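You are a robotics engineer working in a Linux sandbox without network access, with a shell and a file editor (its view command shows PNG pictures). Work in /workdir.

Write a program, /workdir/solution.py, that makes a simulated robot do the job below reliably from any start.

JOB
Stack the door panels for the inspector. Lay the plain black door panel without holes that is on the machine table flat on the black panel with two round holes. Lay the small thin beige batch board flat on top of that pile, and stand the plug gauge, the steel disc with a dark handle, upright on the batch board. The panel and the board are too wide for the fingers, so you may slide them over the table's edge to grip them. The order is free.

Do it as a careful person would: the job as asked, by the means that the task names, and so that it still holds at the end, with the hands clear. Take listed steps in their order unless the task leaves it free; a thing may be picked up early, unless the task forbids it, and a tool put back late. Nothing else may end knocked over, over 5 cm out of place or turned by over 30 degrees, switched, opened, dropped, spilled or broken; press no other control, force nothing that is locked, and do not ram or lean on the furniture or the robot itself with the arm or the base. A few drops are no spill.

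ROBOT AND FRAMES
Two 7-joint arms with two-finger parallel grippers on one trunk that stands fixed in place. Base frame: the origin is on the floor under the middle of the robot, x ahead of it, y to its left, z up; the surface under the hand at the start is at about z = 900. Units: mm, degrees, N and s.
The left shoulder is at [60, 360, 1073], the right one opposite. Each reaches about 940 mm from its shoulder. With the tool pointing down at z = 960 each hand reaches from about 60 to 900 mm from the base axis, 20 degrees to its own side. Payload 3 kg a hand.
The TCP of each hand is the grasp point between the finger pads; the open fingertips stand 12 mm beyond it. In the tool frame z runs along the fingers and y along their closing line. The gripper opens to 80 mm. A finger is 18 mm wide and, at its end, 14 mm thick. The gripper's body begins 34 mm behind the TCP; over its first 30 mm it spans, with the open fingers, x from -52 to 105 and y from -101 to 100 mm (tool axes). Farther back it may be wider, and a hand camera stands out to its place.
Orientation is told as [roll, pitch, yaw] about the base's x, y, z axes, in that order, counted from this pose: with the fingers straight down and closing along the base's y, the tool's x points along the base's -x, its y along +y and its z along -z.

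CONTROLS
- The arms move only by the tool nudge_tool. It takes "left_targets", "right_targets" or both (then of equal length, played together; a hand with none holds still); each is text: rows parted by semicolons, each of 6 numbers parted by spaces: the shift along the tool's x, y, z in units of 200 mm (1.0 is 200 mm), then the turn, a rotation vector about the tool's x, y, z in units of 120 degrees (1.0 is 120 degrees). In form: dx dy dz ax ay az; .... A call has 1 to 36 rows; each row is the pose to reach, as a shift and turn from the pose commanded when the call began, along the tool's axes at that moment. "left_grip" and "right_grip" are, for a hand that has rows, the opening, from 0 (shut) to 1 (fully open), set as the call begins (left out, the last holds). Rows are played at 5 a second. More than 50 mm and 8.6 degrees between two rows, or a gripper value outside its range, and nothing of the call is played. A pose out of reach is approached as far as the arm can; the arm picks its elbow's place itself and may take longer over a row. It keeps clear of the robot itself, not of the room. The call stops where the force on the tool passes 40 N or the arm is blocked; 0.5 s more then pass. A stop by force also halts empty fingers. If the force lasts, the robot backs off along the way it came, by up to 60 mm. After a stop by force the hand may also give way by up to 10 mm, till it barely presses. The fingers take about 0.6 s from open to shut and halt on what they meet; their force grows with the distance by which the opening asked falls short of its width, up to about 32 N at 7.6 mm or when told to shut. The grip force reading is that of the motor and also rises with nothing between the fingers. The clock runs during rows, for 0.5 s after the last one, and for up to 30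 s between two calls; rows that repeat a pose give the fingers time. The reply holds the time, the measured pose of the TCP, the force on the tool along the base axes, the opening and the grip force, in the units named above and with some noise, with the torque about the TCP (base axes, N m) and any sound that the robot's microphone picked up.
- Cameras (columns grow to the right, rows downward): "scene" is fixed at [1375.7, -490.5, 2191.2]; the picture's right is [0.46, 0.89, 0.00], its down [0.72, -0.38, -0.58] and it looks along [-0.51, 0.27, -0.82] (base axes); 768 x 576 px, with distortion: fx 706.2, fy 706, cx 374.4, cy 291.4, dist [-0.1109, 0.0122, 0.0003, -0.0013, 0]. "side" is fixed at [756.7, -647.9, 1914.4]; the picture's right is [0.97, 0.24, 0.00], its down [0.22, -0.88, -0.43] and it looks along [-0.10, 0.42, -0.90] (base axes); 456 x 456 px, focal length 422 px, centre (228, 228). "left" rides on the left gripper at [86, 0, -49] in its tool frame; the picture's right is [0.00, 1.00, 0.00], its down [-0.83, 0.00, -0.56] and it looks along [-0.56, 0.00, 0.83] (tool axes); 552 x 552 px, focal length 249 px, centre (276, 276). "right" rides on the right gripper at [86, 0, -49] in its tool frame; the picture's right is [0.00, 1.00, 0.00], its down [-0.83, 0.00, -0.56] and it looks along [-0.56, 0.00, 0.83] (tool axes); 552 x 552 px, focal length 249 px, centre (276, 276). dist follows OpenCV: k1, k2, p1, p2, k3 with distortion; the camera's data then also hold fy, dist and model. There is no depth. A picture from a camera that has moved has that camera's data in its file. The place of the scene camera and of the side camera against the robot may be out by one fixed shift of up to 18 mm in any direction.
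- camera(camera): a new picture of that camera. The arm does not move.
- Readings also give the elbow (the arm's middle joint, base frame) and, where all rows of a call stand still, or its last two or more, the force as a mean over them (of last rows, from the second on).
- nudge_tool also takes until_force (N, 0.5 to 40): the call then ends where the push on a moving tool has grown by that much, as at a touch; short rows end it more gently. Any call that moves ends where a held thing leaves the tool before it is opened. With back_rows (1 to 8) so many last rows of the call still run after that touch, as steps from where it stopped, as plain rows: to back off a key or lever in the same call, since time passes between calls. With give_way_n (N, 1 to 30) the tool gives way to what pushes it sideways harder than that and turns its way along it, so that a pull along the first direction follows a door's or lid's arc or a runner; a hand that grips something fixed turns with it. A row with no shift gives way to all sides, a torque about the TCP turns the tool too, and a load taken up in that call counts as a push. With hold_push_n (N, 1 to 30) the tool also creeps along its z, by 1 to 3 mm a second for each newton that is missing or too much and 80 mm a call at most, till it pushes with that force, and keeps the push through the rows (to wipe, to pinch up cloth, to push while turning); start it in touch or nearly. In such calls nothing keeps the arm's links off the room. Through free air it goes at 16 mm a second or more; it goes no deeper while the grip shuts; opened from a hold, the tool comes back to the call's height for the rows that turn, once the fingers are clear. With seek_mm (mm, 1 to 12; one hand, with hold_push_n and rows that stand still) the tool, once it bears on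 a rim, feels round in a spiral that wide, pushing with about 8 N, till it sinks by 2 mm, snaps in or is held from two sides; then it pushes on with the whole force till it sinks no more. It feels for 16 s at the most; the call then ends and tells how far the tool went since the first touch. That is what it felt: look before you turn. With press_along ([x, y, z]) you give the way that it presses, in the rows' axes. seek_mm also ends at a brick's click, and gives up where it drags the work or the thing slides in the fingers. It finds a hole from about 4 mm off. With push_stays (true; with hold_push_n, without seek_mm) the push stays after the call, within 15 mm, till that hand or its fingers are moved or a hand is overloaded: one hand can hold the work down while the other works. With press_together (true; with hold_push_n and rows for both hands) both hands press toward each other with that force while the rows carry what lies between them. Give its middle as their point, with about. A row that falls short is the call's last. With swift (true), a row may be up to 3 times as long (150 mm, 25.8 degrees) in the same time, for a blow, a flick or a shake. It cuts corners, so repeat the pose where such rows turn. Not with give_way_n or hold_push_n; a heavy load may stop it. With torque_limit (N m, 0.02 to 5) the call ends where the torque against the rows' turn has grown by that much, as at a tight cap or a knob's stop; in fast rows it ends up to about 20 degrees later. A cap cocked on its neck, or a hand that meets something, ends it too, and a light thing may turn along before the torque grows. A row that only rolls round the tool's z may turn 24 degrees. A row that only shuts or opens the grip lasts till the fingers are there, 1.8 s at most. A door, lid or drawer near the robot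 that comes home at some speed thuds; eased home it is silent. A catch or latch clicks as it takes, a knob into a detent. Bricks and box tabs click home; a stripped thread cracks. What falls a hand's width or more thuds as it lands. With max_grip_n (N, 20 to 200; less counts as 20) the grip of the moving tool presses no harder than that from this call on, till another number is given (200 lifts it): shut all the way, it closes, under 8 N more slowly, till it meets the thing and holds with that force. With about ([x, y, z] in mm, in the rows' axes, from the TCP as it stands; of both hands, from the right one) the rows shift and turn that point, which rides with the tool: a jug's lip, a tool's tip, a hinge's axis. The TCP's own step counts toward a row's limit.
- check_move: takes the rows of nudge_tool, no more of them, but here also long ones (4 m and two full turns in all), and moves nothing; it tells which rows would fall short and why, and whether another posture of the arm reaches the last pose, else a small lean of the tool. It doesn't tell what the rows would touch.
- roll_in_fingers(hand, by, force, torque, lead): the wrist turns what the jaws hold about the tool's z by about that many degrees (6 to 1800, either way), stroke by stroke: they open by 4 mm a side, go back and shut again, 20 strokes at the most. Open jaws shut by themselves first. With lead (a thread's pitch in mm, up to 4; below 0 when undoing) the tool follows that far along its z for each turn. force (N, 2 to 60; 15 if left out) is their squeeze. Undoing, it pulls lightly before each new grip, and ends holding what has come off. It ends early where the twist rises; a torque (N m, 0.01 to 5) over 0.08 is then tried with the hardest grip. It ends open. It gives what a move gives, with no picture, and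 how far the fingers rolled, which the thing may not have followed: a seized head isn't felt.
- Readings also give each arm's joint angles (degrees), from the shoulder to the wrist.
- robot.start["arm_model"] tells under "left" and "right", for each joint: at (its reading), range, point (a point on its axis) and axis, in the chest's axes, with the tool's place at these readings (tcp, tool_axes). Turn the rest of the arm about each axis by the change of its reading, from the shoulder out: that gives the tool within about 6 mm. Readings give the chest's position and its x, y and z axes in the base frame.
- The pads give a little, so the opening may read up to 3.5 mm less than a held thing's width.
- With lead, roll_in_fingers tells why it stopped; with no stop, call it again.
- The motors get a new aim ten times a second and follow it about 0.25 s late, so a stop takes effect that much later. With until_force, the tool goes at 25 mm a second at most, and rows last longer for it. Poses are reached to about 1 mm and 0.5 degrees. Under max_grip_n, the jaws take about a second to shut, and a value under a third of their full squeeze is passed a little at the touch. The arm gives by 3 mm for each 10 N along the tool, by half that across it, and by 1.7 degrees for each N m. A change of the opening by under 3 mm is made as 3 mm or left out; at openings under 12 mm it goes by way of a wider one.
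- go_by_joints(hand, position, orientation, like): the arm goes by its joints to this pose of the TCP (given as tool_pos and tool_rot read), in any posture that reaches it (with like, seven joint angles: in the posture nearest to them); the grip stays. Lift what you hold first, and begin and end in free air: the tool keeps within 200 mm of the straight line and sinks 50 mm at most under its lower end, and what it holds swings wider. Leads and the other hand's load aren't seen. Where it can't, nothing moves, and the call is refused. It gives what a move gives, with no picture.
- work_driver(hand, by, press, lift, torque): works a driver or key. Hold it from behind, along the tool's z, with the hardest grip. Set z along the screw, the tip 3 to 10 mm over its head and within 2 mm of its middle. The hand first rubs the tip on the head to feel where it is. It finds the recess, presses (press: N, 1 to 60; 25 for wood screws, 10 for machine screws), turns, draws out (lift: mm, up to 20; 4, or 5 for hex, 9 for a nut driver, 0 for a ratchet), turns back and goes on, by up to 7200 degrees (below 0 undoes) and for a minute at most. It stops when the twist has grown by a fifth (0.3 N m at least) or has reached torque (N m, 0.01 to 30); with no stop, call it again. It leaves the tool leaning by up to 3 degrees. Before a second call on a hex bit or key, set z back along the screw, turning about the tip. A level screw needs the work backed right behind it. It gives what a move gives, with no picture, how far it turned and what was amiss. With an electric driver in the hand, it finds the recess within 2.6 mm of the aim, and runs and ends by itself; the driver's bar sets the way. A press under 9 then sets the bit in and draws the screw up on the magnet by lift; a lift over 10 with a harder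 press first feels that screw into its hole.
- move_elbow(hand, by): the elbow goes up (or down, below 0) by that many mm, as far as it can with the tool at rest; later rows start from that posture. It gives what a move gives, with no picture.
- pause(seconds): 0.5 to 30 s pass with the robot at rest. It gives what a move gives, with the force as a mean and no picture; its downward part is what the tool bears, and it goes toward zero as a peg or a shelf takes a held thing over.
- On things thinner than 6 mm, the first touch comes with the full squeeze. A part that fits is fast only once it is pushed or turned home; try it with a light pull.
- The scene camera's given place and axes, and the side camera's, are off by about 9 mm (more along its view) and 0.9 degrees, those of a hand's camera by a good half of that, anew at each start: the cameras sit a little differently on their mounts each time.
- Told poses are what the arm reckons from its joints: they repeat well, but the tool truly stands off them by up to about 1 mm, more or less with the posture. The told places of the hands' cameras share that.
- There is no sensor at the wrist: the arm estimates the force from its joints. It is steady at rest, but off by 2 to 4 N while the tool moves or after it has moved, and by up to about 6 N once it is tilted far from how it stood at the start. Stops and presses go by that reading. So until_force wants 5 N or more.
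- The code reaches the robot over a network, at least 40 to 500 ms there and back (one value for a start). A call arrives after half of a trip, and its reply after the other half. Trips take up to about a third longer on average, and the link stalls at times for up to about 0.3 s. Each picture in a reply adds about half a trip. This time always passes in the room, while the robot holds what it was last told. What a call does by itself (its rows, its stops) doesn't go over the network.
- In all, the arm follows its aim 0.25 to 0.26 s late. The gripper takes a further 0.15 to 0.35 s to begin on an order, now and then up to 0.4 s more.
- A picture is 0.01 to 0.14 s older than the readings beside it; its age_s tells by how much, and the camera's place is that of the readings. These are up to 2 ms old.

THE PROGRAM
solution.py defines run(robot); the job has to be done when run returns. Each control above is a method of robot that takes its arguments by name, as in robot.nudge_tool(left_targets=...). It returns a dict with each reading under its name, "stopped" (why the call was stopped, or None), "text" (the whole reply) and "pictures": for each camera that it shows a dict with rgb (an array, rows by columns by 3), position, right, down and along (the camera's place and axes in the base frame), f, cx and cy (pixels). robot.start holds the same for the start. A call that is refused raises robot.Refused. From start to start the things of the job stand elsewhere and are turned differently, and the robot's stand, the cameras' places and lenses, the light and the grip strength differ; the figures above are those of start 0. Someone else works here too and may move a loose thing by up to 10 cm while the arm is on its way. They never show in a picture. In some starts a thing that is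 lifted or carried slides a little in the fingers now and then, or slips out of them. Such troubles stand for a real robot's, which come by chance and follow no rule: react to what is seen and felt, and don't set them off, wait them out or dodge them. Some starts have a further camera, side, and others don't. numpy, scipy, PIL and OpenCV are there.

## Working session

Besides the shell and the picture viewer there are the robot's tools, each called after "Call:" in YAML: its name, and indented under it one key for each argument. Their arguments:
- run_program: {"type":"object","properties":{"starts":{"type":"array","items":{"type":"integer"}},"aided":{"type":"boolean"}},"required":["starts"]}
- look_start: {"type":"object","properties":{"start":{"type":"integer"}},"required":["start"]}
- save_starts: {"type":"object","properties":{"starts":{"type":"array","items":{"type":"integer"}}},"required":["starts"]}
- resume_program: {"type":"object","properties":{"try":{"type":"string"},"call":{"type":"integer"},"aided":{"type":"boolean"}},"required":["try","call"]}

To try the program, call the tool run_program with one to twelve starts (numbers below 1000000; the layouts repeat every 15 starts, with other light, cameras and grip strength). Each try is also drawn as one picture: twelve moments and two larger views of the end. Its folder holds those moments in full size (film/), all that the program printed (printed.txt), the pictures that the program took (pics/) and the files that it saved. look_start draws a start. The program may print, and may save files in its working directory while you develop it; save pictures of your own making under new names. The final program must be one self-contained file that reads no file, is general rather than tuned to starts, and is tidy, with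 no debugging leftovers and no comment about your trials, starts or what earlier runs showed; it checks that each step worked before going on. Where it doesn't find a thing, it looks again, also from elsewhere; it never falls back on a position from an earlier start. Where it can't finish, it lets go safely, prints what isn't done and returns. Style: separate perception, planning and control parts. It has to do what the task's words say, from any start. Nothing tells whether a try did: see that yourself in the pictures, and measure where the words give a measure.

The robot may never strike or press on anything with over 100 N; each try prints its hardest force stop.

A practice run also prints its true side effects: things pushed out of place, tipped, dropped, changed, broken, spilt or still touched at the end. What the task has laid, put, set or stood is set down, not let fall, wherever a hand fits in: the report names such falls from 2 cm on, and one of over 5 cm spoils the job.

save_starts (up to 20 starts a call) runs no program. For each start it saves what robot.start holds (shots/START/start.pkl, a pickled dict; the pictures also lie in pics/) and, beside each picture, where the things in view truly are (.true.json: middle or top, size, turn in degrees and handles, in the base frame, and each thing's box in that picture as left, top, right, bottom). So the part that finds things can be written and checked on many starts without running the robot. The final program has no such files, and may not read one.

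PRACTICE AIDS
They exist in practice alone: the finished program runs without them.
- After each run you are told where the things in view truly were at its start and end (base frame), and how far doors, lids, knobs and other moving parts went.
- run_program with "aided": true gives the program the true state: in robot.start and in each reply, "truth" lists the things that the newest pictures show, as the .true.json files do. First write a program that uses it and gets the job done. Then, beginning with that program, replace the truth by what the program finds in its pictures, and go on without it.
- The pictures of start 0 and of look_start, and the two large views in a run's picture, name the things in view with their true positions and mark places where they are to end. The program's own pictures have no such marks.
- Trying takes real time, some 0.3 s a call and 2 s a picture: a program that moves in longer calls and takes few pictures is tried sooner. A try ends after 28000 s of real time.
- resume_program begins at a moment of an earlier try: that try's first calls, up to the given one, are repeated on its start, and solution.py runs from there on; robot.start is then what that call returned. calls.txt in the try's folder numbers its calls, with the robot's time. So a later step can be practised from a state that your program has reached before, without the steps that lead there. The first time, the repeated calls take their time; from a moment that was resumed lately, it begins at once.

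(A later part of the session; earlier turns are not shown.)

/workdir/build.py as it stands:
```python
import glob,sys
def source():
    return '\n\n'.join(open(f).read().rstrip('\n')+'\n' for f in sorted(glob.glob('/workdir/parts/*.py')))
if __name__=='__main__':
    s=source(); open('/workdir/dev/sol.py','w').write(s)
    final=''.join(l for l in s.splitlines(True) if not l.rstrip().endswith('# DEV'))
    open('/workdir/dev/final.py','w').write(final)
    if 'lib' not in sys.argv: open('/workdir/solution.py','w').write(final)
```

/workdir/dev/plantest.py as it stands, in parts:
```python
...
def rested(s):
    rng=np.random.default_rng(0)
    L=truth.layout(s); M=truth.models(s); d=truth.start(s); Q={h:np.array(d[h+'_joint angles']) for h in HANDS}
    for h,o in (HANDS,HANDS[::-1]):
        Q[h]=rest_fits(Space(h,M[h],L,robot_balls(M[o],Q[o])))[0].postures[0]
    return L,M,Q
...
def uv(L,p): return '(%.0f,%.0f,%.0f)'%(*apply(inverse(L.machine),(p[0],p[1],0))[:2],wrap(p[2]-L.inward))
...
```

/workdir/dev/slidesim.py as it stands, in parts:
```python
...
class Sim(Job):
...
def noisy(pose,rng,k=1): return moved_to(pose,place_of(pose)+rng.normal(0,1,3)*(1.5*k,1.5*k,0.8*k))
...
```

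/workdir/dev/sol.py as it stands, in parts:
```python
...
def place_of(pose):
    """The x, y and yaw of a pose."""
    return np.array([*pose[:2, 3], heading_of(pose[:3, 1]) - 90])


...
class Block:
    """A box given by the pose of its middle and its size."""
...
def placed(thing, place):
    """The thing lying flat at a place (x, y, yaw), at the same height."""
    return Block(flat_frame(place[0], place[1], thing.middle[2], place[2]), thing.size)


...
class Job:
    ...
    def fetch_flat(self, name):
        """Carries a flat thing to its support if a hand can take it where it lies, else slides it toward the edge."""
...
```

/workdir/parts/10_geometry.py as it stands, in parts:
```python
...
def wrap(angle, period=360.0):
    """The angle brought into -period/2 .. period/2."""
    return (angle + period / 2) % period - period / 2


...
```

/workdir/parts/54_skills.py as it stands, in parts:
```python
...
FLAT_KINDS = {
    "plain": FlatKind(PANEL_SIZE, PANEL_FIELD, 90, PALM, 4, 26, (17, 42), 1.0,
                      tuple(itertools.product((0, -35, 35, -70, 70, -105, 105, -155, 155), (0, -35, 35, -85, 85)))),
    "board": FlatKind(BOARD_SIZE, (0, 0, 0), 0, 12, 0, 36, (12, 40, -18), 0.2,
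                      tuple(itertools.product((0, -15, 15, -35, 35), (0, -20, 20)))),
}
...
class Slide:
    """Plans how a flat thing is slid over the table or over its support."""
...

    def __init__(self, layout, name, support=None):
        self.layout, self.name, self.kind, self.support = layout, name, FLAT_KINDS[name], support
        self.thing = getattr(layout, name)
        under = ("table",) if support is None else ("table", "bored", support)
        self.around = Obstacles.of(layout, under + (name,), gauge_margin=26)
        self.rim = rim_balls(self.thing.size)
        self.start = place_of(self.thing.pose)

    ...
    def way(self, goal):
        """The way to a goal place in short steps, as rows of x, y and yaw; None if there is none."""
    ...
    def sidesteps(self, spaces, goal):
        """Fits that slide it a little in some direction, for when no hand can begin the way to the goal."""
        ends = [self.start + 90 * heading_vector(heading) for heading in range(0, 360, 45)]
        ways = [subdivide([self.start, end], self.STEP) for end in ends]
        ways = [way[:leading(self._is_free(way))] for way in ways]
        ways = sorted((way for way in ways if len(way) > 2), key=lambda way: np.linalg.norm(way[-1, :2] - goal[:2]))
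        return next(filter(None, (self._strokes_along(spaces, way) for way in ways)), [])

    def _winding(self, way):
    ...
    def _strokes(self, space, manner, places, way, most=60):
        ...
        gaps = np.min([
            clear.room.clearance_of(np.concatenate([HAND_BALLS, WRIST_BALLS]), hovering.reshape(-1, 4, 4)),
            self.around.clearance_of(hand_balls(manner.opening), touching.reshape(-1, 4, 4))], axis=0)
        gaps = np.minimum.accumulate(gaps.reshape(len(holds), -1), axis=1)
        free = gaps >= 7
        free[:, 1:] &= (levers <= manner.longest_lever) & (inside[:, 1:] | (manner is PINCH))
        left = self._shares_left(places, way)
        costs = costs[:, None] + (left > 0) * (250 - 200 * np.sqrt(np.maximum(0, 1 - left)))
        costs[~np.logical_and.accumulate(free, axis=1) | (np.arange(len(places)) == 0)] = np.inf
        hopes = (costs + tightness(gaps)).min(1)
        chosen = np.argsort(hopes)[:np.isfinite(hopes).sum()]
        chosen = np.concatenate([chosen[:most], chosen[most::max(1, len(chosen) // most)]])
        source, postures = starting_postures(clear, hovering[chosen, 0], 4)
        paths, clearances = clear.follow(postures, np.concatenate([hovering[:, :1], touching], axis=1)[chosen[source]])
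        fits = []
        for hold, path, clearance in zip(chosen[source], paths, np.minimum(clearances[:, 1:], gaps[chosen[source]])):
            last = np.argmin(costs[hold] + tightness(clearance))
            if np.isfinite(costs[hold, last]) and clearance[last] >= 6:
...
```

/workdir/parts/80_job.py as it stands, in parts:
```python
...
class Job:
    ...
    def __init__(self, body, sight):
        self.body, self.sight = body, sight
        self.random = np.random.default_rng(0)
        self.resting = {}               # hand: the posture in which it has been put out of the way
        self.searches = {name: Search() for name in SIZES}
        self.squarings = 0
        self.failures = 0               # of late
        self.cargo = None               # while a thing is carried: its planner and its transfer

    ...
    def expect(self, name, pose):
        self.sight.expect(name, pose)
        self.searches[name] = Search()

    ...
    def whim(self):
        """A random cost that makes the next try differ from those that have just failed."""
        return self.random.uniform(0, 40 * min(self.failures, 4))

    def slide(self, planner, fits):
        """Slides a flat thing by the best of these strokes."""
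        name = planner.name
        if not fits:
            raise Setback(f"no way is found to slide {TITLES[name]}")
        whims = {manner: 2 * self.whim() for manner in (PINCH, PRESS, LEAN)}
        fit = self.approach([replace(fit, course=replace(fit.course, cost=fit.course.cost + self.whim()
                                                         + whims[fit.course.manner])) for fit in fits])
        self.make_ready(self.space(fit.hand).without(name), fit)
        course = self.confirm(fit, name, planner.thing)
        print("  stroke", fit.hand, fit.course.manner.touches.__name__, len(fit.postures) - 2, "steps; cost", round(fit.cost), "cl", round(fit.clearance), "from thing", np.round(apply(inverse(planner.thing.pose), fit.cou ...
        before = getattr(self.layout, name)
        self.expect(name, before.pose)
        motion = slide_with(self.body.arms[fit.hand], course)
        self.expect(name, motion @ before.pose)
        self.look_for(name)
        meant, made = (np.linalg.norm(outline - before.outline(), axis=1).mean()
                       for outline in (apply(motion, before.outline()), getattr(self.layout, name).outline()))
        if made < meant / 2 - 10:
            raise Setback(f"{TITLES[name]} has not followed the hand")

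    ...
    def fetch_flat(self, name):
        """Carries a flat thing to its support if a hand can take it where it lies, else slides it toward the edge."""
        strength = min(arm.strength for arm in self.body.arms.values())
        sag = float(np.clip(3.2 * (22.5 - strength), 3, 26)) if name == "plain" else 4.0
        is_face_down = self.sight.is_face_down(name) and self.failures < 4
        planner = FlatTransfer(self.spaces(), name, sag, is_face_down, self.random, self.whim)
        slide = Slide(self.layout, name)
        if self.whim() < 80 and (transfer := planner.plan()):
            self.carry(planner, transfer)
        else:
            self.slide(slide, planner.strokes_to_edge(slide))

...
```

```bash
cd /workdir && sed -n 420,610p parts/54_skills.py; cat dev/facedown.py; cat dev/ss.sh; cat dev/slidesim.py
```

```text
    def __init__(self, spaces, name, sag, is_face_down, random, whim):
        super().__init__(spaces, name, random, whim)
        self.kind, self.sag = FLAT_KINDS[name], sag
        self.grips = [EdgeGrip(self.kind, roll, tilt, overturn) for tilt in (50, self.kind.release_tilt + 4)
                      for roll in (90, -90) for overturn in ((180, -180) if is_face_down else (0,))]

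    def loaded(self, hand, grip):
        return self.spaces[hand].without(self.name).holding(grip.load(self.sag))

    def puts(self, hand, grip):
        """The fits that lay the thing on its support, the best first."""
        space = self.loaded(hand, grip)
        courses = [course for course in self._lay_courses(grip) if self._is_free(space, course, "ease")]
        return fit_courses(space, courses)

    def _lay_courses(self, grip):
        recess = PANEL_RECESS if self.name == "board" else 0.0
        askews = (0, -10, 10, -22, 22, -35, 35, -50, 50, -70, 70, 90)
        for side, askew, short in itertools.product((0, 180), askews, self.kind.shortfalls):
            heading = self.support.yaw + self.kind.grip_yaw + side + askew
            bed = flat_frame(*self.support.middle[:2], self.support.top - recess, heading) @ frame((-short, 0, 0))
            course = grip.lay(bed, self.sag)
            course.cost = (abs(short - self.kind.shortfalls[0]) + (50 - grip.tilt) / 2
                           + self.kind.turn_cost * (abs(askew) + 12 * (askew != 0)))
            yield course

    @staticmethod
    def _is_free(space, course, let_go_in=None):
        """Whether the hand is free all along the course, and the load while it is held."""
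        held = itertools.takewhile(lambda name: name != let_go_in, course.legs)
        poses = np.array([pose for name in held for pose in course.legs[name] if name != "ready"])
        standing = Obstacles.of(space.layout, ("table", "bored", "plain", "board"))
        return (space.hand_clearance(course.steps).min() >= 0.5
                and standing.clearance_of(space.load.balls, poses).min() >= 6)

    def picks(self, hand, grip, places):
        """The fits that take the thing up from these places, each given with its cost.

        It is lifted toward the inside of the table, as far as there is room for that.
        """
        space, inward = self.loaded(hand, grip), heading_vector(self.layout.inward)
        courses = []
        for place, cost in places:
            heading = self.layout.inward + wrap(place[2] + self.kind.grip_yaw - self.layout.inward, 180)
            course = grip.pick(bed_of(placed(self.thing, place), heading), self.sag)
            if self._is_free(space, course):
                lifts = np.array([frame(distance * inward) @ course.legs["lift"] for distance in range(0, 61, 15)])
                sweeps = space.room.clearance_of(space.load.balls, np.concatenate(lifts)).reshape(len(lifts), -1)
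                lacks = np.maximum(0, AMPLE - np.minimum(space.tool_clearance(lifts[:, -1]), sweeps.min(1)))
                legs = course.legs | {"lift": list(lifts[lacks.argmin()])}
                courses.append(Course(legs, cost + 2 * lacks.min(), place=place))
        return fit_courses(space, courses)

    def _edge_places(self, slide):
        """Places with their costs to which the thing can be slid and where it overhangs enough for a finger."""
        reach = self.grips[0].length / 2 - self.kind.depth - self.kind.push - FINGERTIP
        along = apply(inverse(self.layout.machine), self.thing.middle)[1]
        places = []
        for slant, shift in itertools.product((0, -15, 15, -30, 30, -42, 42), range(-450, 451, 45)):
            inside = reach * math.cos(math.radians(slant)) - 9 * abs(math.sin(math.radians(slant))) - 15
            place = np.array([*apply(self.layout.machine, (inside, along + shift, 0))[:2],
                              self.layout.inward + slant + self.kind.grip_yaw])
            places.append((place, slide.cost(place) / 8 + slant ** 2 / 60 + self.whim()))
        return [(place, cost) for place, cost in places if cost < np.inf]

    def plan(self, places=None):
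        """The best transfer from where the thing lies, or from one of these places with their costs; or None."""
        return self._plan(partial(self.picks, places=[(place_of(self.thing.pose), 0.0)] if places is None else places))

    def strokes_to_edge(self, slide):
        """Fits that slide the thing toward a place from which it can be carried."""
        places, goals, options = self._edge_places(slide), [], []
        while len(goals) < 4 and (transfer := self.plan(places)):
            if options and transfer.cost + 70 > min(cost for cost, _ in options):
                break
            goals.append(transfer.pick.course.place)
            places = [(place, cost) for place, cost in places if place is not goals[-1]]
            if fits := slide.strokes(self.spaces, goals[-1]):
                options.append((transfer.cost + fits[0].cost, fits))
        if options:
            return min(options, key=lambda option: option[0])[1]
        return slide.sidesteps(self.spaces, goals[0]) if goals else []


# ======================================================================================
# Planning: the gauge
# ======================================================================================

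@dataclass(frozen=True)
class HandleGrip:
    """How the gauge sits in fingers that close level across its handle."""
    pitch: float            # of the fingers when the gauge is upright
    roll: float
    short: float = 0.0      # the TCP stops this far before the handle's axis,
    below_top: float = 22.0  # and so far under its top
    thickness = 20.0

    @property
    def hold(self):
        """The tool's pose in the frame of the gauge's middle."""
        height = GAUGE_SIZE[2] / 2 - self.below_top
        return backed_off(frame((0, 0, height), tool_axes(0, self.pitch, self.roll)), self.short)

    def load(self, most_lean):
        balls = moved_balls(inverse(self.hold), ball_grid(GAUGE_SIZE, 15.0))
        return Load(balls, 1, self.hold[2, :3], most_lean)

    def pick(self, gauge_pose):
        grasp = gauge_pose @ self.hold
        raised = shifted(grasp, 6 * UP)
        return Course({"ready": [backed_off(grasp, 58)], "reach": [grasp], "lift": [raised, backed_off(raised, 35)]},
                      math.degrees(math.acos(min(1.0, -grasp[2, 2]))) / 4)

    def put(self, outcome):
        landed = outcome @ self.hold
        return Course({"above": [shifted(landed, 35 * UP)], "land": [landed], "leave": [backed_off(landed, 62)]},
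                      outcome=outcome)


class GaugeTransfer(TransferPlanner):
    """Plans how the gauge, standing or lying, gets upright onto the board."""

    HEADINGS = range(0, 360, 20)
    STANDING_GRIPS = [HandleGrip(*numbers) for numbers in (
        (90, 0), (70, 0), (56, 0), (48, 0), (68, 180), (45, 180), (20, 180), (10, 180, 3, 20), (4, 180, 3, 15))]
    LYING_GRIPS = [HandleGrip(20, 180, 6), HandleGrip(12, 180, 6), HandleGrip(4, 180, 6, 15)]

    def __init__(self, spaces, random, whim):
        super().__init__(spaces, "gauge", random, whim)
        self.is_standing = is_upright(self.thing.pose)
        self.grips = self.STANDING_GRIPS if self.is_standing else self.LYING_GRIPS

    def loaded(self, hand, grip):
        return self.spaces[hand].without("gauge").holding(grip.load(35.0 if self.is_standing else 125.0))

    def _fit(self, hand, grip, courses, least):
        space = self.loaded(hand, grip)
        gaps = [space.hand_clearance(course.steps).min() for course in courses]
        return fit_courses(space, [replace(course, cost=course.cost + max(0.0, AMPLE - gap))
                                   for course, gap in zip(courses, gaps) if gap >= least], most=5)

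    def _all_ways_round(self, middle):
        return [flat_frame(*middle, heading) for heading in self.HEADINGS]

    def picks(self, hand, grip):
        poses = self._all_ways_round(self.thing.middle) if self.is_standing else [self.thing.pose]
        return self._fit(hand, grip, [grip.pick(pose) for pose in poses], 3 if self.is_standing else 0)

    def puts(self, hand, grip):
        middle = (*self.support.middle[:2], self.support.top + GAUGE_SIZE[2] / 2)
        return self._fit(hand, grip, [grip.put(pose) for pose in self._all_ways_round(middle)], 8)

    def plan(self):
        return self._plan(self.picks)


class GaugeShift(GaugeTransfer):
    """Plans how a lying gauge that no hand can stand up is laid down where one can."""

    def __init__(self, spaces, random, whim):
        super().__init__(spaces, random, whim)
        self.grips = [HandleGrip(pitch, roll, 6, 32) for pitch in (-34, -20, -6, 10, 24, 36) for roll in (0, 180)]

    @cached_property
    def _handy_poses(self):
        """Poses on the bare table from which it can be stood up, the best first."""
        layout, along = self.layout.without("gauge"), apply(inverse(self.layout.machine), self.thing.middle)[1]
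        grid = list(itertools.product((150, 250, 350), along + np.arange(-400, 401, 100), [20]))
        middles = apply(layout.machine, grid)
        middles = middles[Obstacles.of(layout, ("table",)).distance(middles) > 100]
        poses = [layout.resting_pose("gauge", middle * (1, 1, 0) + heading * UP, lying=True)
                 for middle in middles for heading in range(0, 360, 45)]
        fits = [fit for hand, grip in itertools.product(self.spaces, self.LYING_GRIPS)
                if GaugeTransfer.puts(self, hand, grip)
                for fit in self._fit(hand, grip, [replace(grip.pick(pose), outcome=pose) for pose in poses], 0)
                if fit.clearance >= AMPLE]
        handy = {id(fit.course.outcome): fit.course.outcome for fit in fits}.values()
        return sorted(handy, key=lambda pose: np.linalg.norm(pose[:3, 3] - self.thing.middle))[:40]

    def picks(self, hand, grip):
        """Fingers that come at a slant turn the gauge their way as they shut."""
        courses = []
        for slant in (0, -20, 20, -40, 40):
            courses.append(grip.pick(moved_to(self.thing.pose, place_of(self.thing.pose) + slant * UP)))
            courses[-1].cost += abs(slant)
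        return self._fit(hand, grip, courses, 0)

    def puts(self, hand, grip):
        return self._fit(hand, grip, [grip.put(pose) for pose in self._handy_poses], 0)
"""Lays the board face down at the table's edge first; the ordinary program has to notice and turn it back. No side camera."""
import sys; sys.path.insert(0,'/workdir/dev')
from harness import *
def body(job):
    tap=job.body.robot
    tap.start=dict(tap.start,pictures={c:p for c,p in tap.start['pictures'].items() if c!='side'})
    state={'laid':False}; real=job.sight.is_face_down; travel=Arm.travel; next_step=job.next_step
    job.sight.is_face_down=lambda name: real(name) if state['laid'] else name=='board'
    def cut(arm,space,way):
        if job.cargo and way is job.cargo[1].way and job.cargo[0].name=='board' and not state['laid']:
            planner,tr=job.cargo; reach=tr.pick.course.legs['reach'][0]
            tr.pick.course=replace(tr.grip,overturn=0).pick(bed_of(planner.thing,heading_of(reach[:3,2])),4.0); state['laid']=True; state['back']=True
            return False
        return travel(arm,space,way)
    def step():
        if job.cargo and state.pop('back',False): return job.put_back
        return next_step()
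    Arm.travel=cut; job.next_step=step; job.run(); print('letterings',job.sight.letterings)
def run(robot): run_with(robot,LoggedSight,body)
#!/bin/bash
# ss.sh tag name seeds jitter : all layouts on two cores
export OMP_NUM_THREADS=1 OPENBLAS_NUM_THREADS=1; cd /workdir/dev
python3 slidesim.py $2 $3 $4 0 2 4 6 8 10 12 14 > /tmp/ss_a.txt 2>&1 & python3 slidesim.py $2 $3 $4 1 3 5 7 9 11 13 > /tmp/ss_b.txt 2>&1; wait
sort -n /tmp/ss_a.txt /tmp/ss_b.txt > ../out/ss_$1.txt
awk '{split($3,a,"=");split($4,b,"=");s[$1]=s[$1] a[2] " "; n+=a[2]; t+=b[2]} END{for(k=0;k<15;k++) printf "%d:[%s] ",k,s[k]; print "\nsum",n,"time",t}' ../out/ss_$1.txt; grep -hE "Error|Trace" ../out/ss_$1.txt | head -3
"""Runs Job.fetch_flat on ideal outcomes and counts strokes: slidesim.py name seeds jitter layouts..."""
from plantest import *
import io,contextlib
class Done(Exception): pass
class FakeArm:
    def __init__(s,h,m,q): s.hand,s.model,s.posture,s.strength=h,m,q,19.0
class FakeBody:
    def __init__(s,M,Q): s.arms={h:FakeArm(h,M[h],Q[h]) for h in HANDS}
    def other(s,h): return s.arms[HANDS[1-HANDS.index(h)]]
import os
class FakeSight:
    def is_face_down(s,name): return name=='board' and bool(os.environ.get('DOWN'))
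class Sim(Job):
    layout=None
    def __init__(s,L,M,Q,seed):
        super().__init__(FakeBody(M,Q),FakeSight()); s.layout=L; s.resting=Q; s.random=np.random.default_rng(seed); s.trace=''; s.n=0
    def carry(s,planner,tr):
        sp=planner.loaded(tr.pick.hand,tr.grip).holding(replace(tr.load,leeway=999)); t=sp.model.tools(tr.way); m=t[:,:3,:3]@sp.load.balls[:,:3].mean(0)+t[:,:3,3]; a=t[:,:3,2]*(1,1,0)
        d=s.layout.depth_of(m+sp.load.length/2*(a-unit(a))); s.trace+=' lee %d land %.0f/%.0f (%d%%<20) way %d cl %.0f'%(tr.load.leeway,d[0],d.min(),100*(d<20).mean(),len(t),sp.clearance(tr.way).min())
        s.trace+=' => %s o%d t%d pick %.0f put %.0f/%.0f'%(tr.pick.hand[0],tr.grip.overturn,tr.grip.tilt,tr.pick.clearance,tr.put.course.cost,tr.put.clearance); raise Done
    def approach(s,fits): return min(fits,key=lambda f:f.cost)
    def make_ready(s,*a): pass
    def confirm(s,fit,name,planned): s.fit=fit; return fit.course
    def expect(s,name,pose): s.pose=pose
    def look_for(s,name): s.layout=replace(s.layout,**{name:Block(s.pose,SIZES[name])})
def noisy(pose,rng,k=1): return moved_to(pose,place_of(pose)+rng.normal(0,1,3)*(1.5*k,1.5*k,0.8*k))
sol.slide_with=lambda arm,c: c.legs['slide'][-1]@inverse(c.legs['touch'][0])
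def simulate(s,name,seed,jitter):
    L,M,Q=rested(s); rng=np.random.default_rng(seed+100*s)
    if name=='board': L=stacked(L,'plain')
    th=getattr(L,name); L=replace(L,machine=noisy(L.machine,rng,0.3),bored=Block(noisy(L.bored.pose,rng),PANEL_SIZE))
    for _ in range(50):
        place=place_of(noisy(th.pose,rng))+jitter*rng.uniform(0.3,1)*heading_vector(rng.uniform(0,360))+UP*rng.uniform(-1,1)*jitter/5
        if not jitter or (Slide(L,name).gaps(place[None])>=np.array([[-8],[15]])).all(): break
    L=replace(L,**{name:placed(th,place)}); job=Sim(L,M,Q,seed); t=time.time(); job.trace=uv(L,place)
    try:
        for job.n in range(14):
            try:
                with contextlib.redirect_stdout(io.StringIO()): job.fetch_flat(name)
            except Setback as e: job.trace+=' !%s'%str(e)[:22]; job.failures+=1; continue
            job.layout=replace(job.layout,**{name:Block(noisy(job.pose,rng),th.size)}); job.failures*=.7
            job.trace+=' %s%s%s'%(job.fit.hand[0],job.fit.course.manner.touches.__name__[:2].upper(),uv(L,place_of(job.pose)))
        job.n=99
    except Done: pass
    print(s,seed,'n=%d'%job.n,'t=%.0f'%(time.time()-t),job.trace,flush=True)
if __name__=='__main__':
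    for s in map(int,sys.argv[4:]):
        for seed in range(int(sys.argv[2])): simulate(s,sys.argv[1],seed,float(sys.argv[3]))
```

```bash
cd /workdir && ls runs | tail -30; grep -n "stroke\|STEP\|Setback" runs/038_start512/printed.txt | head -70
```

```text
034_start211
034_start317
034_start321
034_start327
035_start401
035_start402
035_start403
035_start404
035_start405
035_start406
035_start407
035_start408
035_start409
035_start410
035_start411
035_start412
036_start510
036_start511
036_start512
036_start513
036_start514
036_start515
036_start516
036_start517
037_start510
038_start512
038_start518
038_start519
038_start520
038_start521
```

```bash
cd /workdir && cut -c1-200 runs/038_start512/printed.txt | head -90; for s in 518 519 521; do echo == $s; grep -n "Setback\|put_back\|deliver\|Done\|Not done" runs/038_start$s/printed.txt | cut -c1-160; done
```

```text
END calls 449 real 1304 steps 31 setbacks 1 letterings [True, True, True, True, True, True, None, False, False, False, False, None, True, True]
== 518
== 519
== 521
```

```bash
cd /workdir && ls runs/038_start512 | head -20; cat dev/harness.py; cat dev/brief.sh dev/notes.sh
```

```text
calls.txt
film
film.png
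log.pkl
notes.txt
pics
printed.txt
solution.py
"""Development harness: logs calls, and can stand in the truth for perception."""
import sys,os,pickle,time,traceback
os.environ.setdefault('OMP_NUM_THREADS','1')
sys.path.insert(0,'/workdir/dev')
import numpy as np, sol, truth as T
from sol import *
NAMES={v:k for k,v in T.NAMES.items()}
def on_trolley(tap,t,rep):
    if t['name']!='door panel': return False
    if not hasattr(tap,'machine') or callable(tap.machine):
        c=[x['centre'] for x in rep['truth'] if x['name']=='bored door panel'][0]
        tap.number=int(np.argmin([np.linalg.norm(T.layout(k).bored.middle-c) for k in range(15)])); tap.machine=T.layout(tap.number).machine
    return apply(inverse(tap.machine),t['centre'])[1]>650
class Tap:
    """Wraps the robot; keeps every reply (without pixels) and the latest truth."""
    def __init__(s,robot):
        s.r=robot; s.start=robot.start; s.Refused=robot.Refused; s.log=[]; s.true={}; s.fresh=set(); s.active=None; s.n=-1; s.note('start',{},robot.start)
    def note(s,name,args,rep):
        e={k:v for k,v in rep.items() if k not in('pictures','text')}
        e['pictures']={c:{k:v for k,v in p.items() if k!='rgb'} for c,p in rep.get('pictures',{}).items()}
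        s.log.append((name,args,e)); s.n+=1
        e['truth']=[t for t in rep.get('truth',[]) if t['name'] in NAMES and not on_trolley(s,t,rep)]
        for t in e['truth']:
            old=s.true.get(NAMES.get(t['name']))
            if old and NAMES[t['name']]!=s.active and np.linalg.norm(np.subtract(old['centre'],t['centre']))>4: print('   [%d] MOVED %s'%(s.n,NAMES[t['name']]),old['centre'],'->',t['centre'],old['yaw'],t['yaw'],t['tilt'])
            if t['name'] in NAMES: s.true[NAMES[t['name']]]=t; s.fresh.add(NAMES[t['name']])
        if rep.get('stopped') and 'as much as was asked' not in str(rep['stopped']): print('   [%d] %s'%(s.n,rep['stopped'].split('(the readings')[0].replace('the force on the tool passed its limit','force')[:110]))
        for k in rep:
            if 'out of reach' in k or 'sound' in k or 'heard' in k: print('   [%d] %s: %s'%(s.n,k,rep[k]))
    def __getattr__(s,name):
        def f(**a):
            try: rep=getattr(s.r,name)(**a)
            except s.Refused as e:
                print('   refused',name,str(e)[:150]); s.log.append((name,a,None)); s.n+=1; raise
            s.note(name,a,rep); return rep
        return f
def tblock(t):
    b=T.block(t)
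    if t['name']=='plug gauge': return Block(b.pose,GAUGE_SIZE)
    return Block(b.pose,BOARD_SIZE if 'board' in t['name'] else PANEL_SIZE)
class LoggedSight(Sight):
    """The program's own perception; only prints how it compares with the truth, if that is there."""
    def __init__(s,tap): super().__init__(); s.tap=tap; s.last={}
    def expect(s,name,pose):
        s.tap.log.append(('expect',name,pose)); s.tap.active=name; super().expect(name,pose)
    def study(s,pictures,blocks,balls):
        t0=time.time(); super().study(pictures,blocks,balls); L=s.layout; out=[]
        for n in SIZES:
            b=getattr(L,n); t=s.tap.true.get(n)
            if n==s.held:
                if t: out.append('held %s %s tilt %s'%(n,t['centre'],t['tilt']))
                continue
            if b is None: out.append(n+' ?'); continue
            flag='*' if s.is_sure(n) else '+' if s.is_seen(n) else '-'; key=(flag,s.belief.parts[n][0]); e=''
            if t: d=b.middle-t['centre']; y=0 if n=='gauge' else wrap(b.yaw-t['yaw'],180); big=np.abs(d).max()>5 or abs(y)>2; e=' err %.0f,%.0f,%.0f %.1f%s'%(*d,y,' !' if big and flag=='*' else '')
            if s.last.get(n)!=key or t and big and flag=='*': out.append('%s%s %s%s%s'%(n,flag,np.round([*b.middle,b.yaw]).astype(int).tolist(),'' if b.pose[2,2]>.9995 else ' tilt %.0f'%np.degrees(np.arccos(b.pose[2,2])),e))
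            s.last[n]=key
        if out: print('   [%d] see %s:'%(s.tap.n,''.join(c[0].upper() for c in pictures if c in HANDS)),' | '.join(out))
        if s.tap.active and s.is_sure(s.tap.active): s.tap.active=None
def run_with(robot,make_sight,body=lambda job:job.run()):
    import contextlib
    tap=Tap(robot); t=time.time(); err=''
    with open('notes.txt','w',buffering=1) as f, contextlib.redirect_stdout(f):
        try: body(Job(Body(tap),make_sight(tap)))
        except Exception: err=traceback.format_exc(); print(err)
    pickle.dump(tap.log,open('log.pkl','wb'))
    txt=open('notes.txt').read()
    print('END calls %d real %.0f steps %d setbacks %d %s'%(len(tap.log),time.time()-t,txt.count('STEP'),txt.count('Setback:'),err[-200:] or txt.splitlines()[-1]))
#!/bin/bash
# only the troubles in a run's notes
for d in "$@"; do echo "== $d $(grep strength $d/notes.txt | cut -c1-30) $(ls $d/pics | grep -c side | sed 's/^0$/noside/;s/^[0-9]*$//')"; grep -E "Setback|MOVED|stopped|refused| !|Trace|Error|Not done|square|pull_down|put_back|deliver|sound|heard|reach| \?" $d/notes.txt | cut -c1-${W:-150}; done
#!/bin/bash
# compact view of a run's notes
for d in "$@"; do echo "== $d"; grep -vE "^(STEP look_at|layout|  touched|  slid|landed|lowered|eased|lifted|held|stood|   held|   true (board|gauge|plain).*tilt [1-9])" $d/notes.txt | cut -c1-170; done
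```

```bash
cd /workdir && grep -E "stroke|STEP|Setback|plain\*|stopped" runs/038_start512/notes.txt | cut -c1-170 | head -70; for s in 518 519 521; do echo == $s; grep -n "Setback\|put_back\|deliver\|Done\|Not done" runs/038_start$s/notes.txt | cut -c1-160; done
```

```text
STEP prepare  0.0
STEP look_for ('plain',) 51.4
   [29] see L: plain* [266, 657, 909, 57] err 0,-1,0 0.1
STEP look_for ('board',) 63.5
STEP look_for ('gauge',) 71.6
STEP fetch_flat ('plain',) 76.3
  stroke left leans 9 steps; cost 152 cl 22 from thing [-46. -55.  30.]
   [54] see L: plain* [126, 697, 909, 30] err 1,-4,0 -0.5
STEP fetch_flat ('plain',) 131.3
  stroke left leans 15 steps; cost 150 cl 30 from thing [-40. -30.  30.]
   [72] see L: plain* [26, 725, 908, 17] err 2,-0,-1 -0.5
STEP fetch_flat ('plain',) 185.6
  stroke left leans 13 steps; cost 192 cl 42 from thing [-29. -40.  32.]
   [85] see L: plain* [52, 699, 909, 17] err 2,-0,-0 -0.1
STEP fetch_flat ('plain',) 233.0
  stroke left leans 14 steps; cost 189 cl 25 from thing [-29. -40.  32.]
   [97] see L: plain* [76, 671, 909, 17] err 2,-0,-0 -0.1
STEP fetch_flat ('plain',) 279.5
  stroke left leans 19 steps; cost 197 cl 25 from thing [-29.  -5.  32.]
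   [110] see L: plain* [50, 708, 908, 18] err 1,-1,-1 0.2
STEP fetch_flat ('plain',) 327.8
  stroke left leans 16 steps; cost 210 cl 42 from thing [-29. -40.  32.]
   [124] see L: plain* [63, 697, 909, 18] err 2,-0,-0 0.1
STEP fetch_flat ('plain',) 377.9
  stroke left leans 15 steps; cost 218 cl 42 from thing [-29. -40.  32.]
   [136] see L: plain* [56, 691, 909, 18] err 3,-1,-0 0.3
STEP fetch_flat ('plain',) 423.4
  stroke left leans 15 steps; cost 183 cl 42 from thing [-29. -40.  32.]
   [149] see L: plain* [23, 723, 909, 19] err 2,0,-0 -0.3
STEP fetch_flat ('plain',) 470.6
  stroke left leans 13 steps; cost 192 cl 43 from thing [-29. -40.  32.]
   [162] see L: plain* [49, 697, 909, 18] err 2,-1,-0 0.1
STEP fetch_flat ('plain',) 517.8
  stroke left leans 15 steps; cost 183 cl 28 from thing [-29. -40.  32.]
   [175] see L: plain* [77, 668, 909, 17] err 1,-1,-0 0.5
STEP fetch_flat ('plain',) 566.4
  stroke left pinches 18 steps; cost 117 cl 13 from thing [ 0. 88. 19.]
   [195] see L: plain* [54, 701, 909, 99] err 1,0,-0 0.0
STEP fetch_flat ('plain',) 626.0
STEP look_for ('plain',) 712.6
   [233] see L: plain* [561, 374, 927, 133] err 1,-2,0 0.3
STEP fetch_flat ('board',) 715.7
  stroke left leans 12 steps; cost 101 cl 21 from thing [-40.  29.  28.]
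STEP fetch_flat ('board',) 768.8
  stroke left presses 10 steps; cost 8 cl 27 from thing [-0. -0. 15.]
STEP fetch_flat ('board',) 814.0
  stroke left presses 2 steps; cost 12 cl 40 from thing [-0. -0. 15.]
STEP fetch_flat ('board',) 847.1
STEP put_back  889.1
STEP look_for ('board',) 904.7
STEP fetch_flat ('board',) 918.3
Setback: the batch board is not where it was taken to be.
STEP look_for ('board',) 928.2
STEP fetch_flat ('board',) 938.4
  stroke left presses 3 steps; cost 23 cl 42 from thing [ 0.  0. 15.]
STEP fetch_flat ('board',) 978.8
STEP look_for ('board',) 1040.3
STEP fetch_gauge  1044.9
STEP look_for ('gauge',) 1090.8
STEP retire  1096.3
== 518
34:STEP put_back  333.5
35:Setback: no free way is found for the right arm.
37:STEP deliver  333.5
53:Done: the pile is stacked and the hands are clear.
== 519
29:STEP put_back  286.6
30:Setback: no free way is found for the right arm.
32:STEP deliver  286.6
48:Done: the pile is stacked and the hands are clear.
== 521
10:Setback: the right arm has not come into the planned posture.
33:STEP put_back  367.9
34:Setback: no free way is found for the right arm.
36:STEP deliver  367.9
52:Done: the pile is stacked and the hands are clear.
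```

```bash
cd /workdir && export OMP_NUM_THREADS=1 OPENBLAS_NUM_THREADS=1; python3 build.py lib; cat dev/plantest.py | head -40; echo; cut -c1-200 out/ss_v2.txt | awk '{split($3,a,"="); if (a[2]>=3) print}' | head -20; cat > dev/pingpong.py <<'EOF'
"""slidesim from a given place: pingpong.py layout x y yaw seeds"""
from slidesim import *
def from_place(s,place,seed,name='plain'):
    L,M,Q=rested(s); rng=np.random.default_rng(seed+100*s)
    th=getattr(L,name); place=place_of(noisy(placed(th,np.array(place,float)).pose,rng))
    L=replace(L,**{name:placed(th,place)}); job=Sim(L,M,Q,seed); t=time.time(); job.trace=uv(L,place)
    try:
        for job.n in range(14):
            try:
                with contextlib.redirect_stdout(io.StringIO()): job.fetch_flat(name)
            except Setback as e: job.trace+=' !%s'%str(e)[:22]; job.failures+=1; continue
            job.layout=replace(job.layout,**{name:Block(noisy(job.pose,rng),th.size)}); job.failures*=.7
            job.trace+=' %s%s%s'%(job.fit.hand[0],job.fit.course.manner.touches.__name__[:2].upper(),uv(L,place_of(job.pose)))
        job.n=99
    except Done: pass
    print(s,seed,'n=%d'%job.n,'t=%.0f'%(time.time()-t),job.trace,flush=True)
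if __name__=='__main__':
    for seed in range(int(sys.argv[5])): from_place(int(sys.argv[1]),list(map(float,sys.argv[2:5])),seed)
EOF
cd dev; (timeout 500 python3 pingpong.py 2 26 725 17 2 > /tmp/p1.txt 2>&1 & timeout 500 python3 pingpong.py 2 126 697 30 2 > /tmp/p2.txt 2>&1; wait); cat /tmp/p1.txt /tmp/p2.txt
```

```text
import truth,sol,numpy as np,time,sys
from sol import *
def rested(s):
    rng=np.random.default_rng(0)
    L=truth.layout(s); M=truth.models(s); d=truth.start(s); Q={h:np.array(d[h+'_joint angles']) for h in HANDS}
    for h,o in (HANDS,HANDS[::-1]):
        Q[h]=rest_fits(Space(h,M[h],L,robot_balls(M[o],Q[o])))[0].postures[0]
    return L,M,Q
def spaces(L,M,Q): return {h:Space(h,M[h],L,robot_balls(M[o],Q[o])) for h,o in (HANDS,HANDS[::-1])}
def uv(L,p): return '(%.0f,%.0f,%.0f)'%(*apply(inverse(L.machine),(p[0],p[1],0))[:2],wrap(p[2]-L.inward))
def stacked(L,name):
    sup=getattr(L,SUPPORTS[name]); th=getattr(L,name)
    return replace(L,**{name:Block(flat_frame(*sup.middle[:2],sup.top+th.size[2]/2-(2.4 if name=='board' else 0),sup.yaw),th.size)})
if __name__=='__main__':
  for s in map(int,sys.argv[1:]):
    L,M,Q=rested(s); rng=np.random.default_rng(0)
    for name in ('plain','board'):
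        S=spaces(L,M,Q); t=time.time()
        ft=FlatTransfer(S,name,15 if name=='plain' else 5,rng); sl=Slide(L,name); msg='NONE'
        tr=ft.plan(ft.edge_places(sl)); t1=time.time()-t
        if tr:
            hd=heading_of(tr.put.course.steps[0][:3,2]); sp=ft.loaded(tr.pick.hand,tr.grip)
            msg='%s r%d t%d spot %s cl %.0f | lay head %.0f cost %.0f cl %.0f | carry %d cl %.0f | t1 %.1f | from %s'%(tr.pick.hand[0],tr.grip.roll,tr.grip.tilt,uv(L,tr.pick.course.place),tr.pick.clearance,wrap(hd-L.inward),tr.put.course.cost,tr.put.clearance,len(tr.way),sp.clearance(tr.way).min(),t1,uv(L,sl.start))
            L2=L; goal=tr.pick.course.place
            for k in range(5):
                sl=Slide(L2,name); S=spaces(L2,M,Q); st=[]
                way=sl.way(goal)
                if way is None: msg+=' NO WAY'; break
                st=sorted([f for h in HANDS for f in sl.strokes(S[h],way)],key=lambda f:f.cost)
                for alt in ([] if st else sl.sidesteps(goal)):
                    st=sorted([f for h in HANDS for f in sl.strokes(S[h],alt)],key=lambda f:f.cost)
                    if st: msg+=' SIDE'; break
                if not st: msg+=' NO STROKE'; break
                f=st[0]; th=Block(f.course.legs['slide'][-1]@inverse(f.course.legs['touch'][0])@sl.thing.pose,sl.thing.size); L2=replace(L2,**{name:th})
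                msg+=' > %s%d c%d %s'%(f.hand[0],round(np.degrees(np.arcsin(min(1,-f.course.steps[0][2,2])))),f.clearance,uv(L,place_of(th.pose)))
                if np.linalg.norm(th.middle[:2]-goal[:2])<1 and abs(wrap(th.yaw-goal[2],180))<2: break
        print(s,name,msg,'t %.1f'%(time.time()-t),flush=True)
        L=stacked(L,name)
    S=spaces(L,M,Q); t=time.time(); tr=GaugeTransfer(S,rng).plan()
    print(s,'gauge',tr and (tr.pick.hand,tr.grip,round(tr.pick.clearance),round(tr.put.clearance),len(tr.way)),'t %.1f'%(time.time()-t))

2 0 n=3 t=88 (31,134,-28) lLE(31,94,-28) lLE(25,50,-28) lPI(25,139,48) lee 150 land 49/-103 (57%<20) way 135 cl 15 => l o0 t30 pick 43 put 32/25
2 1 n=3 t=81 (32,133,-30) lLE(32,93,-30) lLE(26,53,-29) lPI(25,144,48) lee 150 land 50/-89 (42%<20) way 126 cl 20 => l o0 t30 pick 43 put 10/23
2 0 n=1 t=37 (82,44,-15) lPI(35,134,60) lee 150 land 61/-65 (38%<20) way 118 cl 18 => l o0 t30 pick 43 put 10/23
2 1 n=1 t=33 (83,42,-17) lPI(25,132,48) lee 150 land 50/-90 (57%<20) way 132 cl 16 => l o0 t30 pick 43 put 32/25
```

```bash
cd /workdir && export OMP_NUM_THREADS=1 OPENBLAS_NUM_THREADS=1; cp -r parts out/parts_v2a && python3 - <<'EOF'
import re
p='parts/54_skills.py'; s=open(p).read()
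s=s.replace('''    def __init__(self, layout, name, support=None):
        self.layout, self.name, self.kind, self.support = layout, name, FLAT_KINDS[name], support
''','''    def __init__(self, layout, name, support=None, trail=()):
        """The trail holds the places from which the thing has been slid of late."""
        self.layout, self.name, self.kind, self.support = layout, name, FLAT_KINDS[name], support
        self.trail = np.reshape(trail, (-1, 3))
''')
s=s.replace('''    @cached_property
    def _lattice(self):
''','''    def _is_on_trail(self, places):
        offsets = places[:, None] - self.trail
        return ((np.linalg.norm(offsets[..., :2], axis=2) < 25) & (np.abs(wrap(offsets[..., 2], 180)) < 8)).any(1)

    @cached_property
    def _lattice(self):
''')
s=s.replace('''        ways = sorted((way for way in ways if len(way) > 2), key=lambda way: np.linalg.norm(way[-1, :2] - goal[:2]))
''','''        ways = sorted((way for way in ways if len(way) > 2),
                      key=lambda way: (self._is_on_trail(way)[-1], np.linalg.norm(way[-1, :2] - goal[:2])))
''')
s=s.replace('''        costs[~np.logical_and.accumulate(free, axis=1) | (np.arange(len(places)) == 0)] = np.inf
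''','''        is_idle = (np.arange(len(places)) == 0) | ((left > 0) & self._is_on_trail(places))
        costs[~np.logical_and.accumulate(free, axis=1) | is_idle] = np.inf
''')
open(p,'w').write(s)
p='parts/80_job.py'; s=open(p).read()
s=s.replace('''        self.squarings = 0
        self.failures''','''        self.trails = {name: [] for name in FLAT_KINDS}     # the places from which each has been slid
        self.squarings = 0
        self.failures''')
s=s.replace('''        self.expect(name, before.pose)
        motion =''','''        self.trails[name].append(place_of(before.pose))
        self.expect(name, before.pose)
        motion =''')
s=s.replace('''        slide = Slide(self.layout, name)
        if self.whim() < 80''','''        slide = Slide(self.layout, name, trail=self.trails[name][-5:] if self.failures < 2 else ())
        if self.whim() < 80''')
open(p,'w').write(s)
EOF
python3 build.py lib; grep -n "def wrap" -A4 parts/10_geometry.py
cd dev; (timeout 570 python3 pingpong.py 2 26 725 17 5 > /tmp/p1.txt 2>&1 & timeout 570 python3 pingpong.py 2 52 699 18 5 > /tmp/p2.txt 2>&1; wait); cut -c1-150 /tmp/p1.txt /tmp/p2.txt
```

```text
14:def wrap(angle, period=360.0):
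15-    """The angle brought into -period/2 .. period/2."""
16-    return (angle + period / 2) % period - period / 2
17-
18-
2 0 n=3 t=92 (31,134,-28) lLE(31,94,-28) lLE(25,50,-28) lPI(25,139,48) lee 150 land 49/-104 (43%<20) way 116 cl 17 => l o0 t30 pick 43 put 10/23
2 1 n=3 t=84 (32,133,-30) lLE(32,93,-30) lLE(26,53,-29) lPI(25,144,48) lee 150 land 50/-95 (45%<20) way 122 cl 15 => l o0 t30 pick 43 put 32/25
2 2 n=3 t=87 (32,133,-29) lLE(32,93,-29) lLE(25,47,-28) lPI(35,137,60) lee 150 land 58/-108 (43%<20) way 76 cl 18 => l o0 t30 pick 21 put 10/23
2 3 n=3 t=85 (30,135,-27) lLE(30,95,-27) lLE(25,48,-25) lPI(35,91,60) lee 150 land 44/-77 (48%<20) way 107 cl 18 => l o0 t30 pick 36 put 10/23
2 4 n=3 t=83 (32,134,-26) lLE(32,94,-26) lLE(25,48,-27) lPI(25,140,48) lee 150 land 48/-96 (40%<20) way 114 cl 16 => l o0 t30 pick 43 put 32/25
2 0 n=2 t=49 (31,98,-27) lLE(25,53,-27) lPI(35,98,60) lee 150 land 43/-109 (57%<20) way 126 cl 18 => l o0 t30 pick 26 put 10/23
2 1 n=2 t=57 (32,96,-29) lLE(25,51,-29) lPI(25,143,48) lee 150 land 49/-109 (55%<20) way 88 cl 11 => l o0 t30 pick 43 put 57/31
2 2 n=2 t=49 (32,96,-28) lLE(25,51,-28) lPI(35,95,60) lee 150 land 46/-75 (37%<20) way 140 cl 19 => l o0 t30 pick 40 put 10/28
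2 3 n=2 t=47 (30,99,-26) lLE(25,54,-26) lPI(35,96,60) lee 150 land 45/-88 (48%<20) way 126 cl 18 => l o0 t30 pick 24 put 10/23
2 4 n=2 t=49 (32,98,-25) lLE(25,53,-25) lPI(35,97,60) lee 150 land 44/-118 (50%<20) way 76 cl 11 => l o0 t30 pick 29 put 57/31
```

```bash
cd /workdir && cmp solution.py out/final_v1.py && echo "solution == v1"; diff -r out/parts_v2a parts; ls -la out/ss_*; for t in v2 b2; do awk '{split($3,a,"=");s[$1]=s[$1] a[2] " "; n+=a[2]} END{for(k=0;k<15;k++) printf "%d:[%s] ",k,s[k]; print "\nsum",n}' out/ss_$t.txt; done
```

```text
solution == v1
diff -r out/parts_v2a/54_skills.py parts/54_skills.py
101c101,102
<     def __init__(self, layout, name, support=None):
---
>     def __init__(self, layout, name, support=None, trail=()):
>         """The trail holds the places from which the thing has been slid of late."""
102a104
>         self.trail = np.reshape(trail, (-1, 3))
126a129,132
>     def _is_on_trail(self, places):
>         offsets = places[:, None] - self.trail
>         return ((np.linalg.norm(offsets[..., :2], axis=2) < 25) & (np.abs(wrap(offsets[..., 2], 180)) < 8)).any(1)
> 
183c189,190
<         ways = sorted((way for way in ways if len(way) > 2), key=lambda way: np.linalg.norm(way[-1, :2] - goal[:2]))
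---
>         ways = sorted((way for way in ways if len(way) > 2),
>                       key=lambda way: (self._is_on_trail(way)[-1], np.linalg.norm(way[-1, :2] - goal[:2])))
242c249,250
<         costs[~np.logical_and.accumulate(free, axis=1) | (np.arange(len(places)) == 0)] = np.inf
---
>         is_idle = (np.arange(len(places)) == 0) | ((left > 0) & self._is_on_trail(places))
>         costs[~np.logical_and.accumulate(free, axis=1) | is_idle] = np.inf
diff -r out/parts_v2a/80_job.py parts/80_job.py
39a40
>         self.trails = {name: [] for name in FLAT_KINDS}     # the places from which each has been slid
239a241
>         self.trails[name].append(place_of(before.pose))
282c284
<         slide = Slide(self.layout, name)
---
>         slide = Slide(self.layout, name, trail=self.trails[name][-5:] if self.failures < 2 else ())
-rw-r--r-- 1 agent agent 3164 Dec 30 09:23 out/ss_b1.txt
-rw-r--r-- 1 agent agent 3359 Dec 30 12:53 out/ss_b2.txt
-rw-r--r-- 1 agent agent 3470 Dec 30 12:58 out/ss_b2d.txt
-rw-r--r-- 1 agent agent 3436 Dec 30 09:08 out/ss_base.txt
-rw-r--r-- 1 agent agent 3348 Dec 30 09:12 out/ss_basej.txt
-rw-r--r-- 1 agent agent 3211 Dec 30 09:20 out/ss_v1.txt
-rw-r--r-- 1 agent agent 2174 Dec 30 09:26 out/ss_v2.txt
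0:[1 1 ] 1:[2 2 ] 2:[2 2 ] 3:[1 1 ] 4:[1 1 ] 5:[1 1 ] 6:[1 1 ] 7:[1 2 ] 8:[1 1 ] 9:[1 1 ] 10:[1 1 ] 11:[2 1 ] 12:[2 1 ] 13:[1 1 ] 14:[2 1 ] 
sum 38
0:[1 1 ] 1:[1 1 ] 2:[1 1 ] 3:[2 1 ] 4:[1 1 ] 5:[1 1 ] 6:[1 1 ] 7:[1 1 ] 8:[1 1 ] 9:[1 1 ] 10:[1 1 ] 11:[1 1 ] 12:[1 1 ] 13:[1 1 ] 14:[1 1 ] 
sum 31
```

```bash
cd /workdir/dev && cat replay.py; cat rshow.py | head -30; grep -n "doubt" ../parts/*.py | head
```

```text
"""Replays recorded runs through Sight and compares with the truth."""
from calib import *
import os
V=int(os.environ.get('V',0)); sol.DEBUG=int(os.environ.get('D',0))
def true_pose(t): return T.block(t).pose
def errs(S,true,M):
    L=S.layout; out={}
    for n,t in true.items():
        b=getattr(L,n)
        if b is None: continue
        d=M[:3,:3].T@(b.middle-np.array(t['centre'])); y=0 if n=='gauge' else wrap(b.yaw-t['yaw'],180)
        out[n]=(d,y)
    return out
def held_blocks(read,S):
    out=[]
    for h in HANDS:
        if read[h+'_width']<40 and S.held:
            n=S.held; tool=rawpose(read,h)
            out.append(Block.spanning(tool,*{'plain':((-185,185),(-25,25),(-38,196)),'board':((-50,50),(-8,8),(-16,133)),'gauge':((-30,30),(-22,22),(-30,62))}[n]))
    return out
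def replay(r,until=1e9,verbose=V):
    s=number(r); S=Sight(); M=T.layout(s).machine; stats=[]; times=[]; begins=0; E=list(events(r))
    for i,e in enumerate(E):
        if e[0]=='expect':
            S.expect(e[1],e[2]); continue
        _,call,pics,read,true=e
        if call==0:
            for h in HANDS: S.calibrate(h,pics[h],read[h+'_width'])
        if holding(read) and not S.held: continue
        blocks,balls=hiders(s,read); hid=(blocks+held_blocks(read,S),balls); before={n:(S.belief.parts[n][0],S.is_sure(n)) for n in S.rests if n!="machine"}
        t0=time.time(); S.study(pics,*hid); times.append(time.time()-t0)
        er=errs(S,true,M); txt=[]
        for n,(d,y) in er.items():
            sure=S.is_sure(n); moved=n in before and before[n][1] and before[n][0]!=S.belief.parts[n][0]
            if sure: stats.append((n,np.hypot(*d[:2]),abs(y),abs(d[2])))
            bad=sure and (np.hypot(*d[:2])>6 or abs(y)>2 or abs(d[2])>3) or np.hypot(*d[:2])>45
            if verbose or bad or moved: txt.append('%s%s%s %.0f,%.0f,%.0f %.1fd'%(n[:3],'*' if sure else '','(MOVED)' if moved else '',*d,y))
        cam=[c for c in pics if c in HANDS]
        if len(cam)==1:
            p=pics[cam[0]]
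            for n,t in true.items():
                d=np.array(t['centre'])-p['position']
                if n!=S.held and 150<np.linalg.norm(d)<480 and unit(d)@p['along']>.9 and not S.is_sure(n): txt.append('%s UNSURE'%n)
        if txt: print(s,'call',call,cam,'%.1fs'%times[-1],' | '.join(txt),flush=True)
        if call>=until: return S,pics,hid
    dm=M[:3,:3].T@(S.layout.machine[:3,3]-M[:3,3])
    print(s,'SUM glances %d time %.0f max %.0f machine %.0f,%.0f %.1fd'%(len(times),sum(times),max(times),dm[0],dm[1],S.layout.inward-heading_of(M[:3,0])),' '.join('%s %.1f/%.1f'%(n[:3],np.median([x[1] for x in stats if x[0]==n] or [-1]),max([x[1] for x in stats if x[0]==n] or [-1])) for n in SIZES),flush=True)
if __name__=='__main__':
    for a in sys.argv[1:]: replay([r for r in RUNS if number(r)==int(a)][0])
"""rshow.py start,call[,cam...] : overlay after replaying up to that call"""
from replay import *
from show import overlay
from overlay import sheet
import contextlib,io
ims=[]
for a in sys.argv[1:]:
    s,call,*cams=a.split(','); r=s if '/' in s else [r for r in RUNS if number(r)==int(s)][0]
    with contextlib.redirect_stdout(io.StringIO()): S,pics,hid=replay(r,int(call))
    ims+=overlay(S,pics,hid,cams or list(pics),'%d/%s'%(number(r),call))
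sheet(ims,3 if max(i.shape[1] for i in ims)<600 else 2,'/workdir/out/sheet.png')
../parts/30_workplace.py:50:    doubt: float = 0.0          # by how much all of this may be off
../parts/46_sight.py:62:            in_doubt = close.quality < 0.95 and close.extent
../parts/46_sight.py:63:            wide = matcher.near(place_of(pose), reach) if in_doubt and reach > 10 else close
../parts/46_sight.py:130:        doubt = max(0.0, 4 * self.belief.spread("machine")[:2].max() - 12) if "machine" in poses else 0.0
../parts/46_sight.py:131:        return Layout(poses.get("machine"), doubt=doubt,
../parts/46_sight.py:198:        guess = finder.check(self.layout.machine, 10.0 + self.layout.doubt) if self.is_seen("machine") else None
../parts/46_sight.py:243:        """The best guess at a thing: the known one, unless it is in doubt and another is clearly better."""
../parts/50_space.py:56:        return Obstacles([(block, radius + layout.doubt) for name, (block, radius) in parts.items()
```

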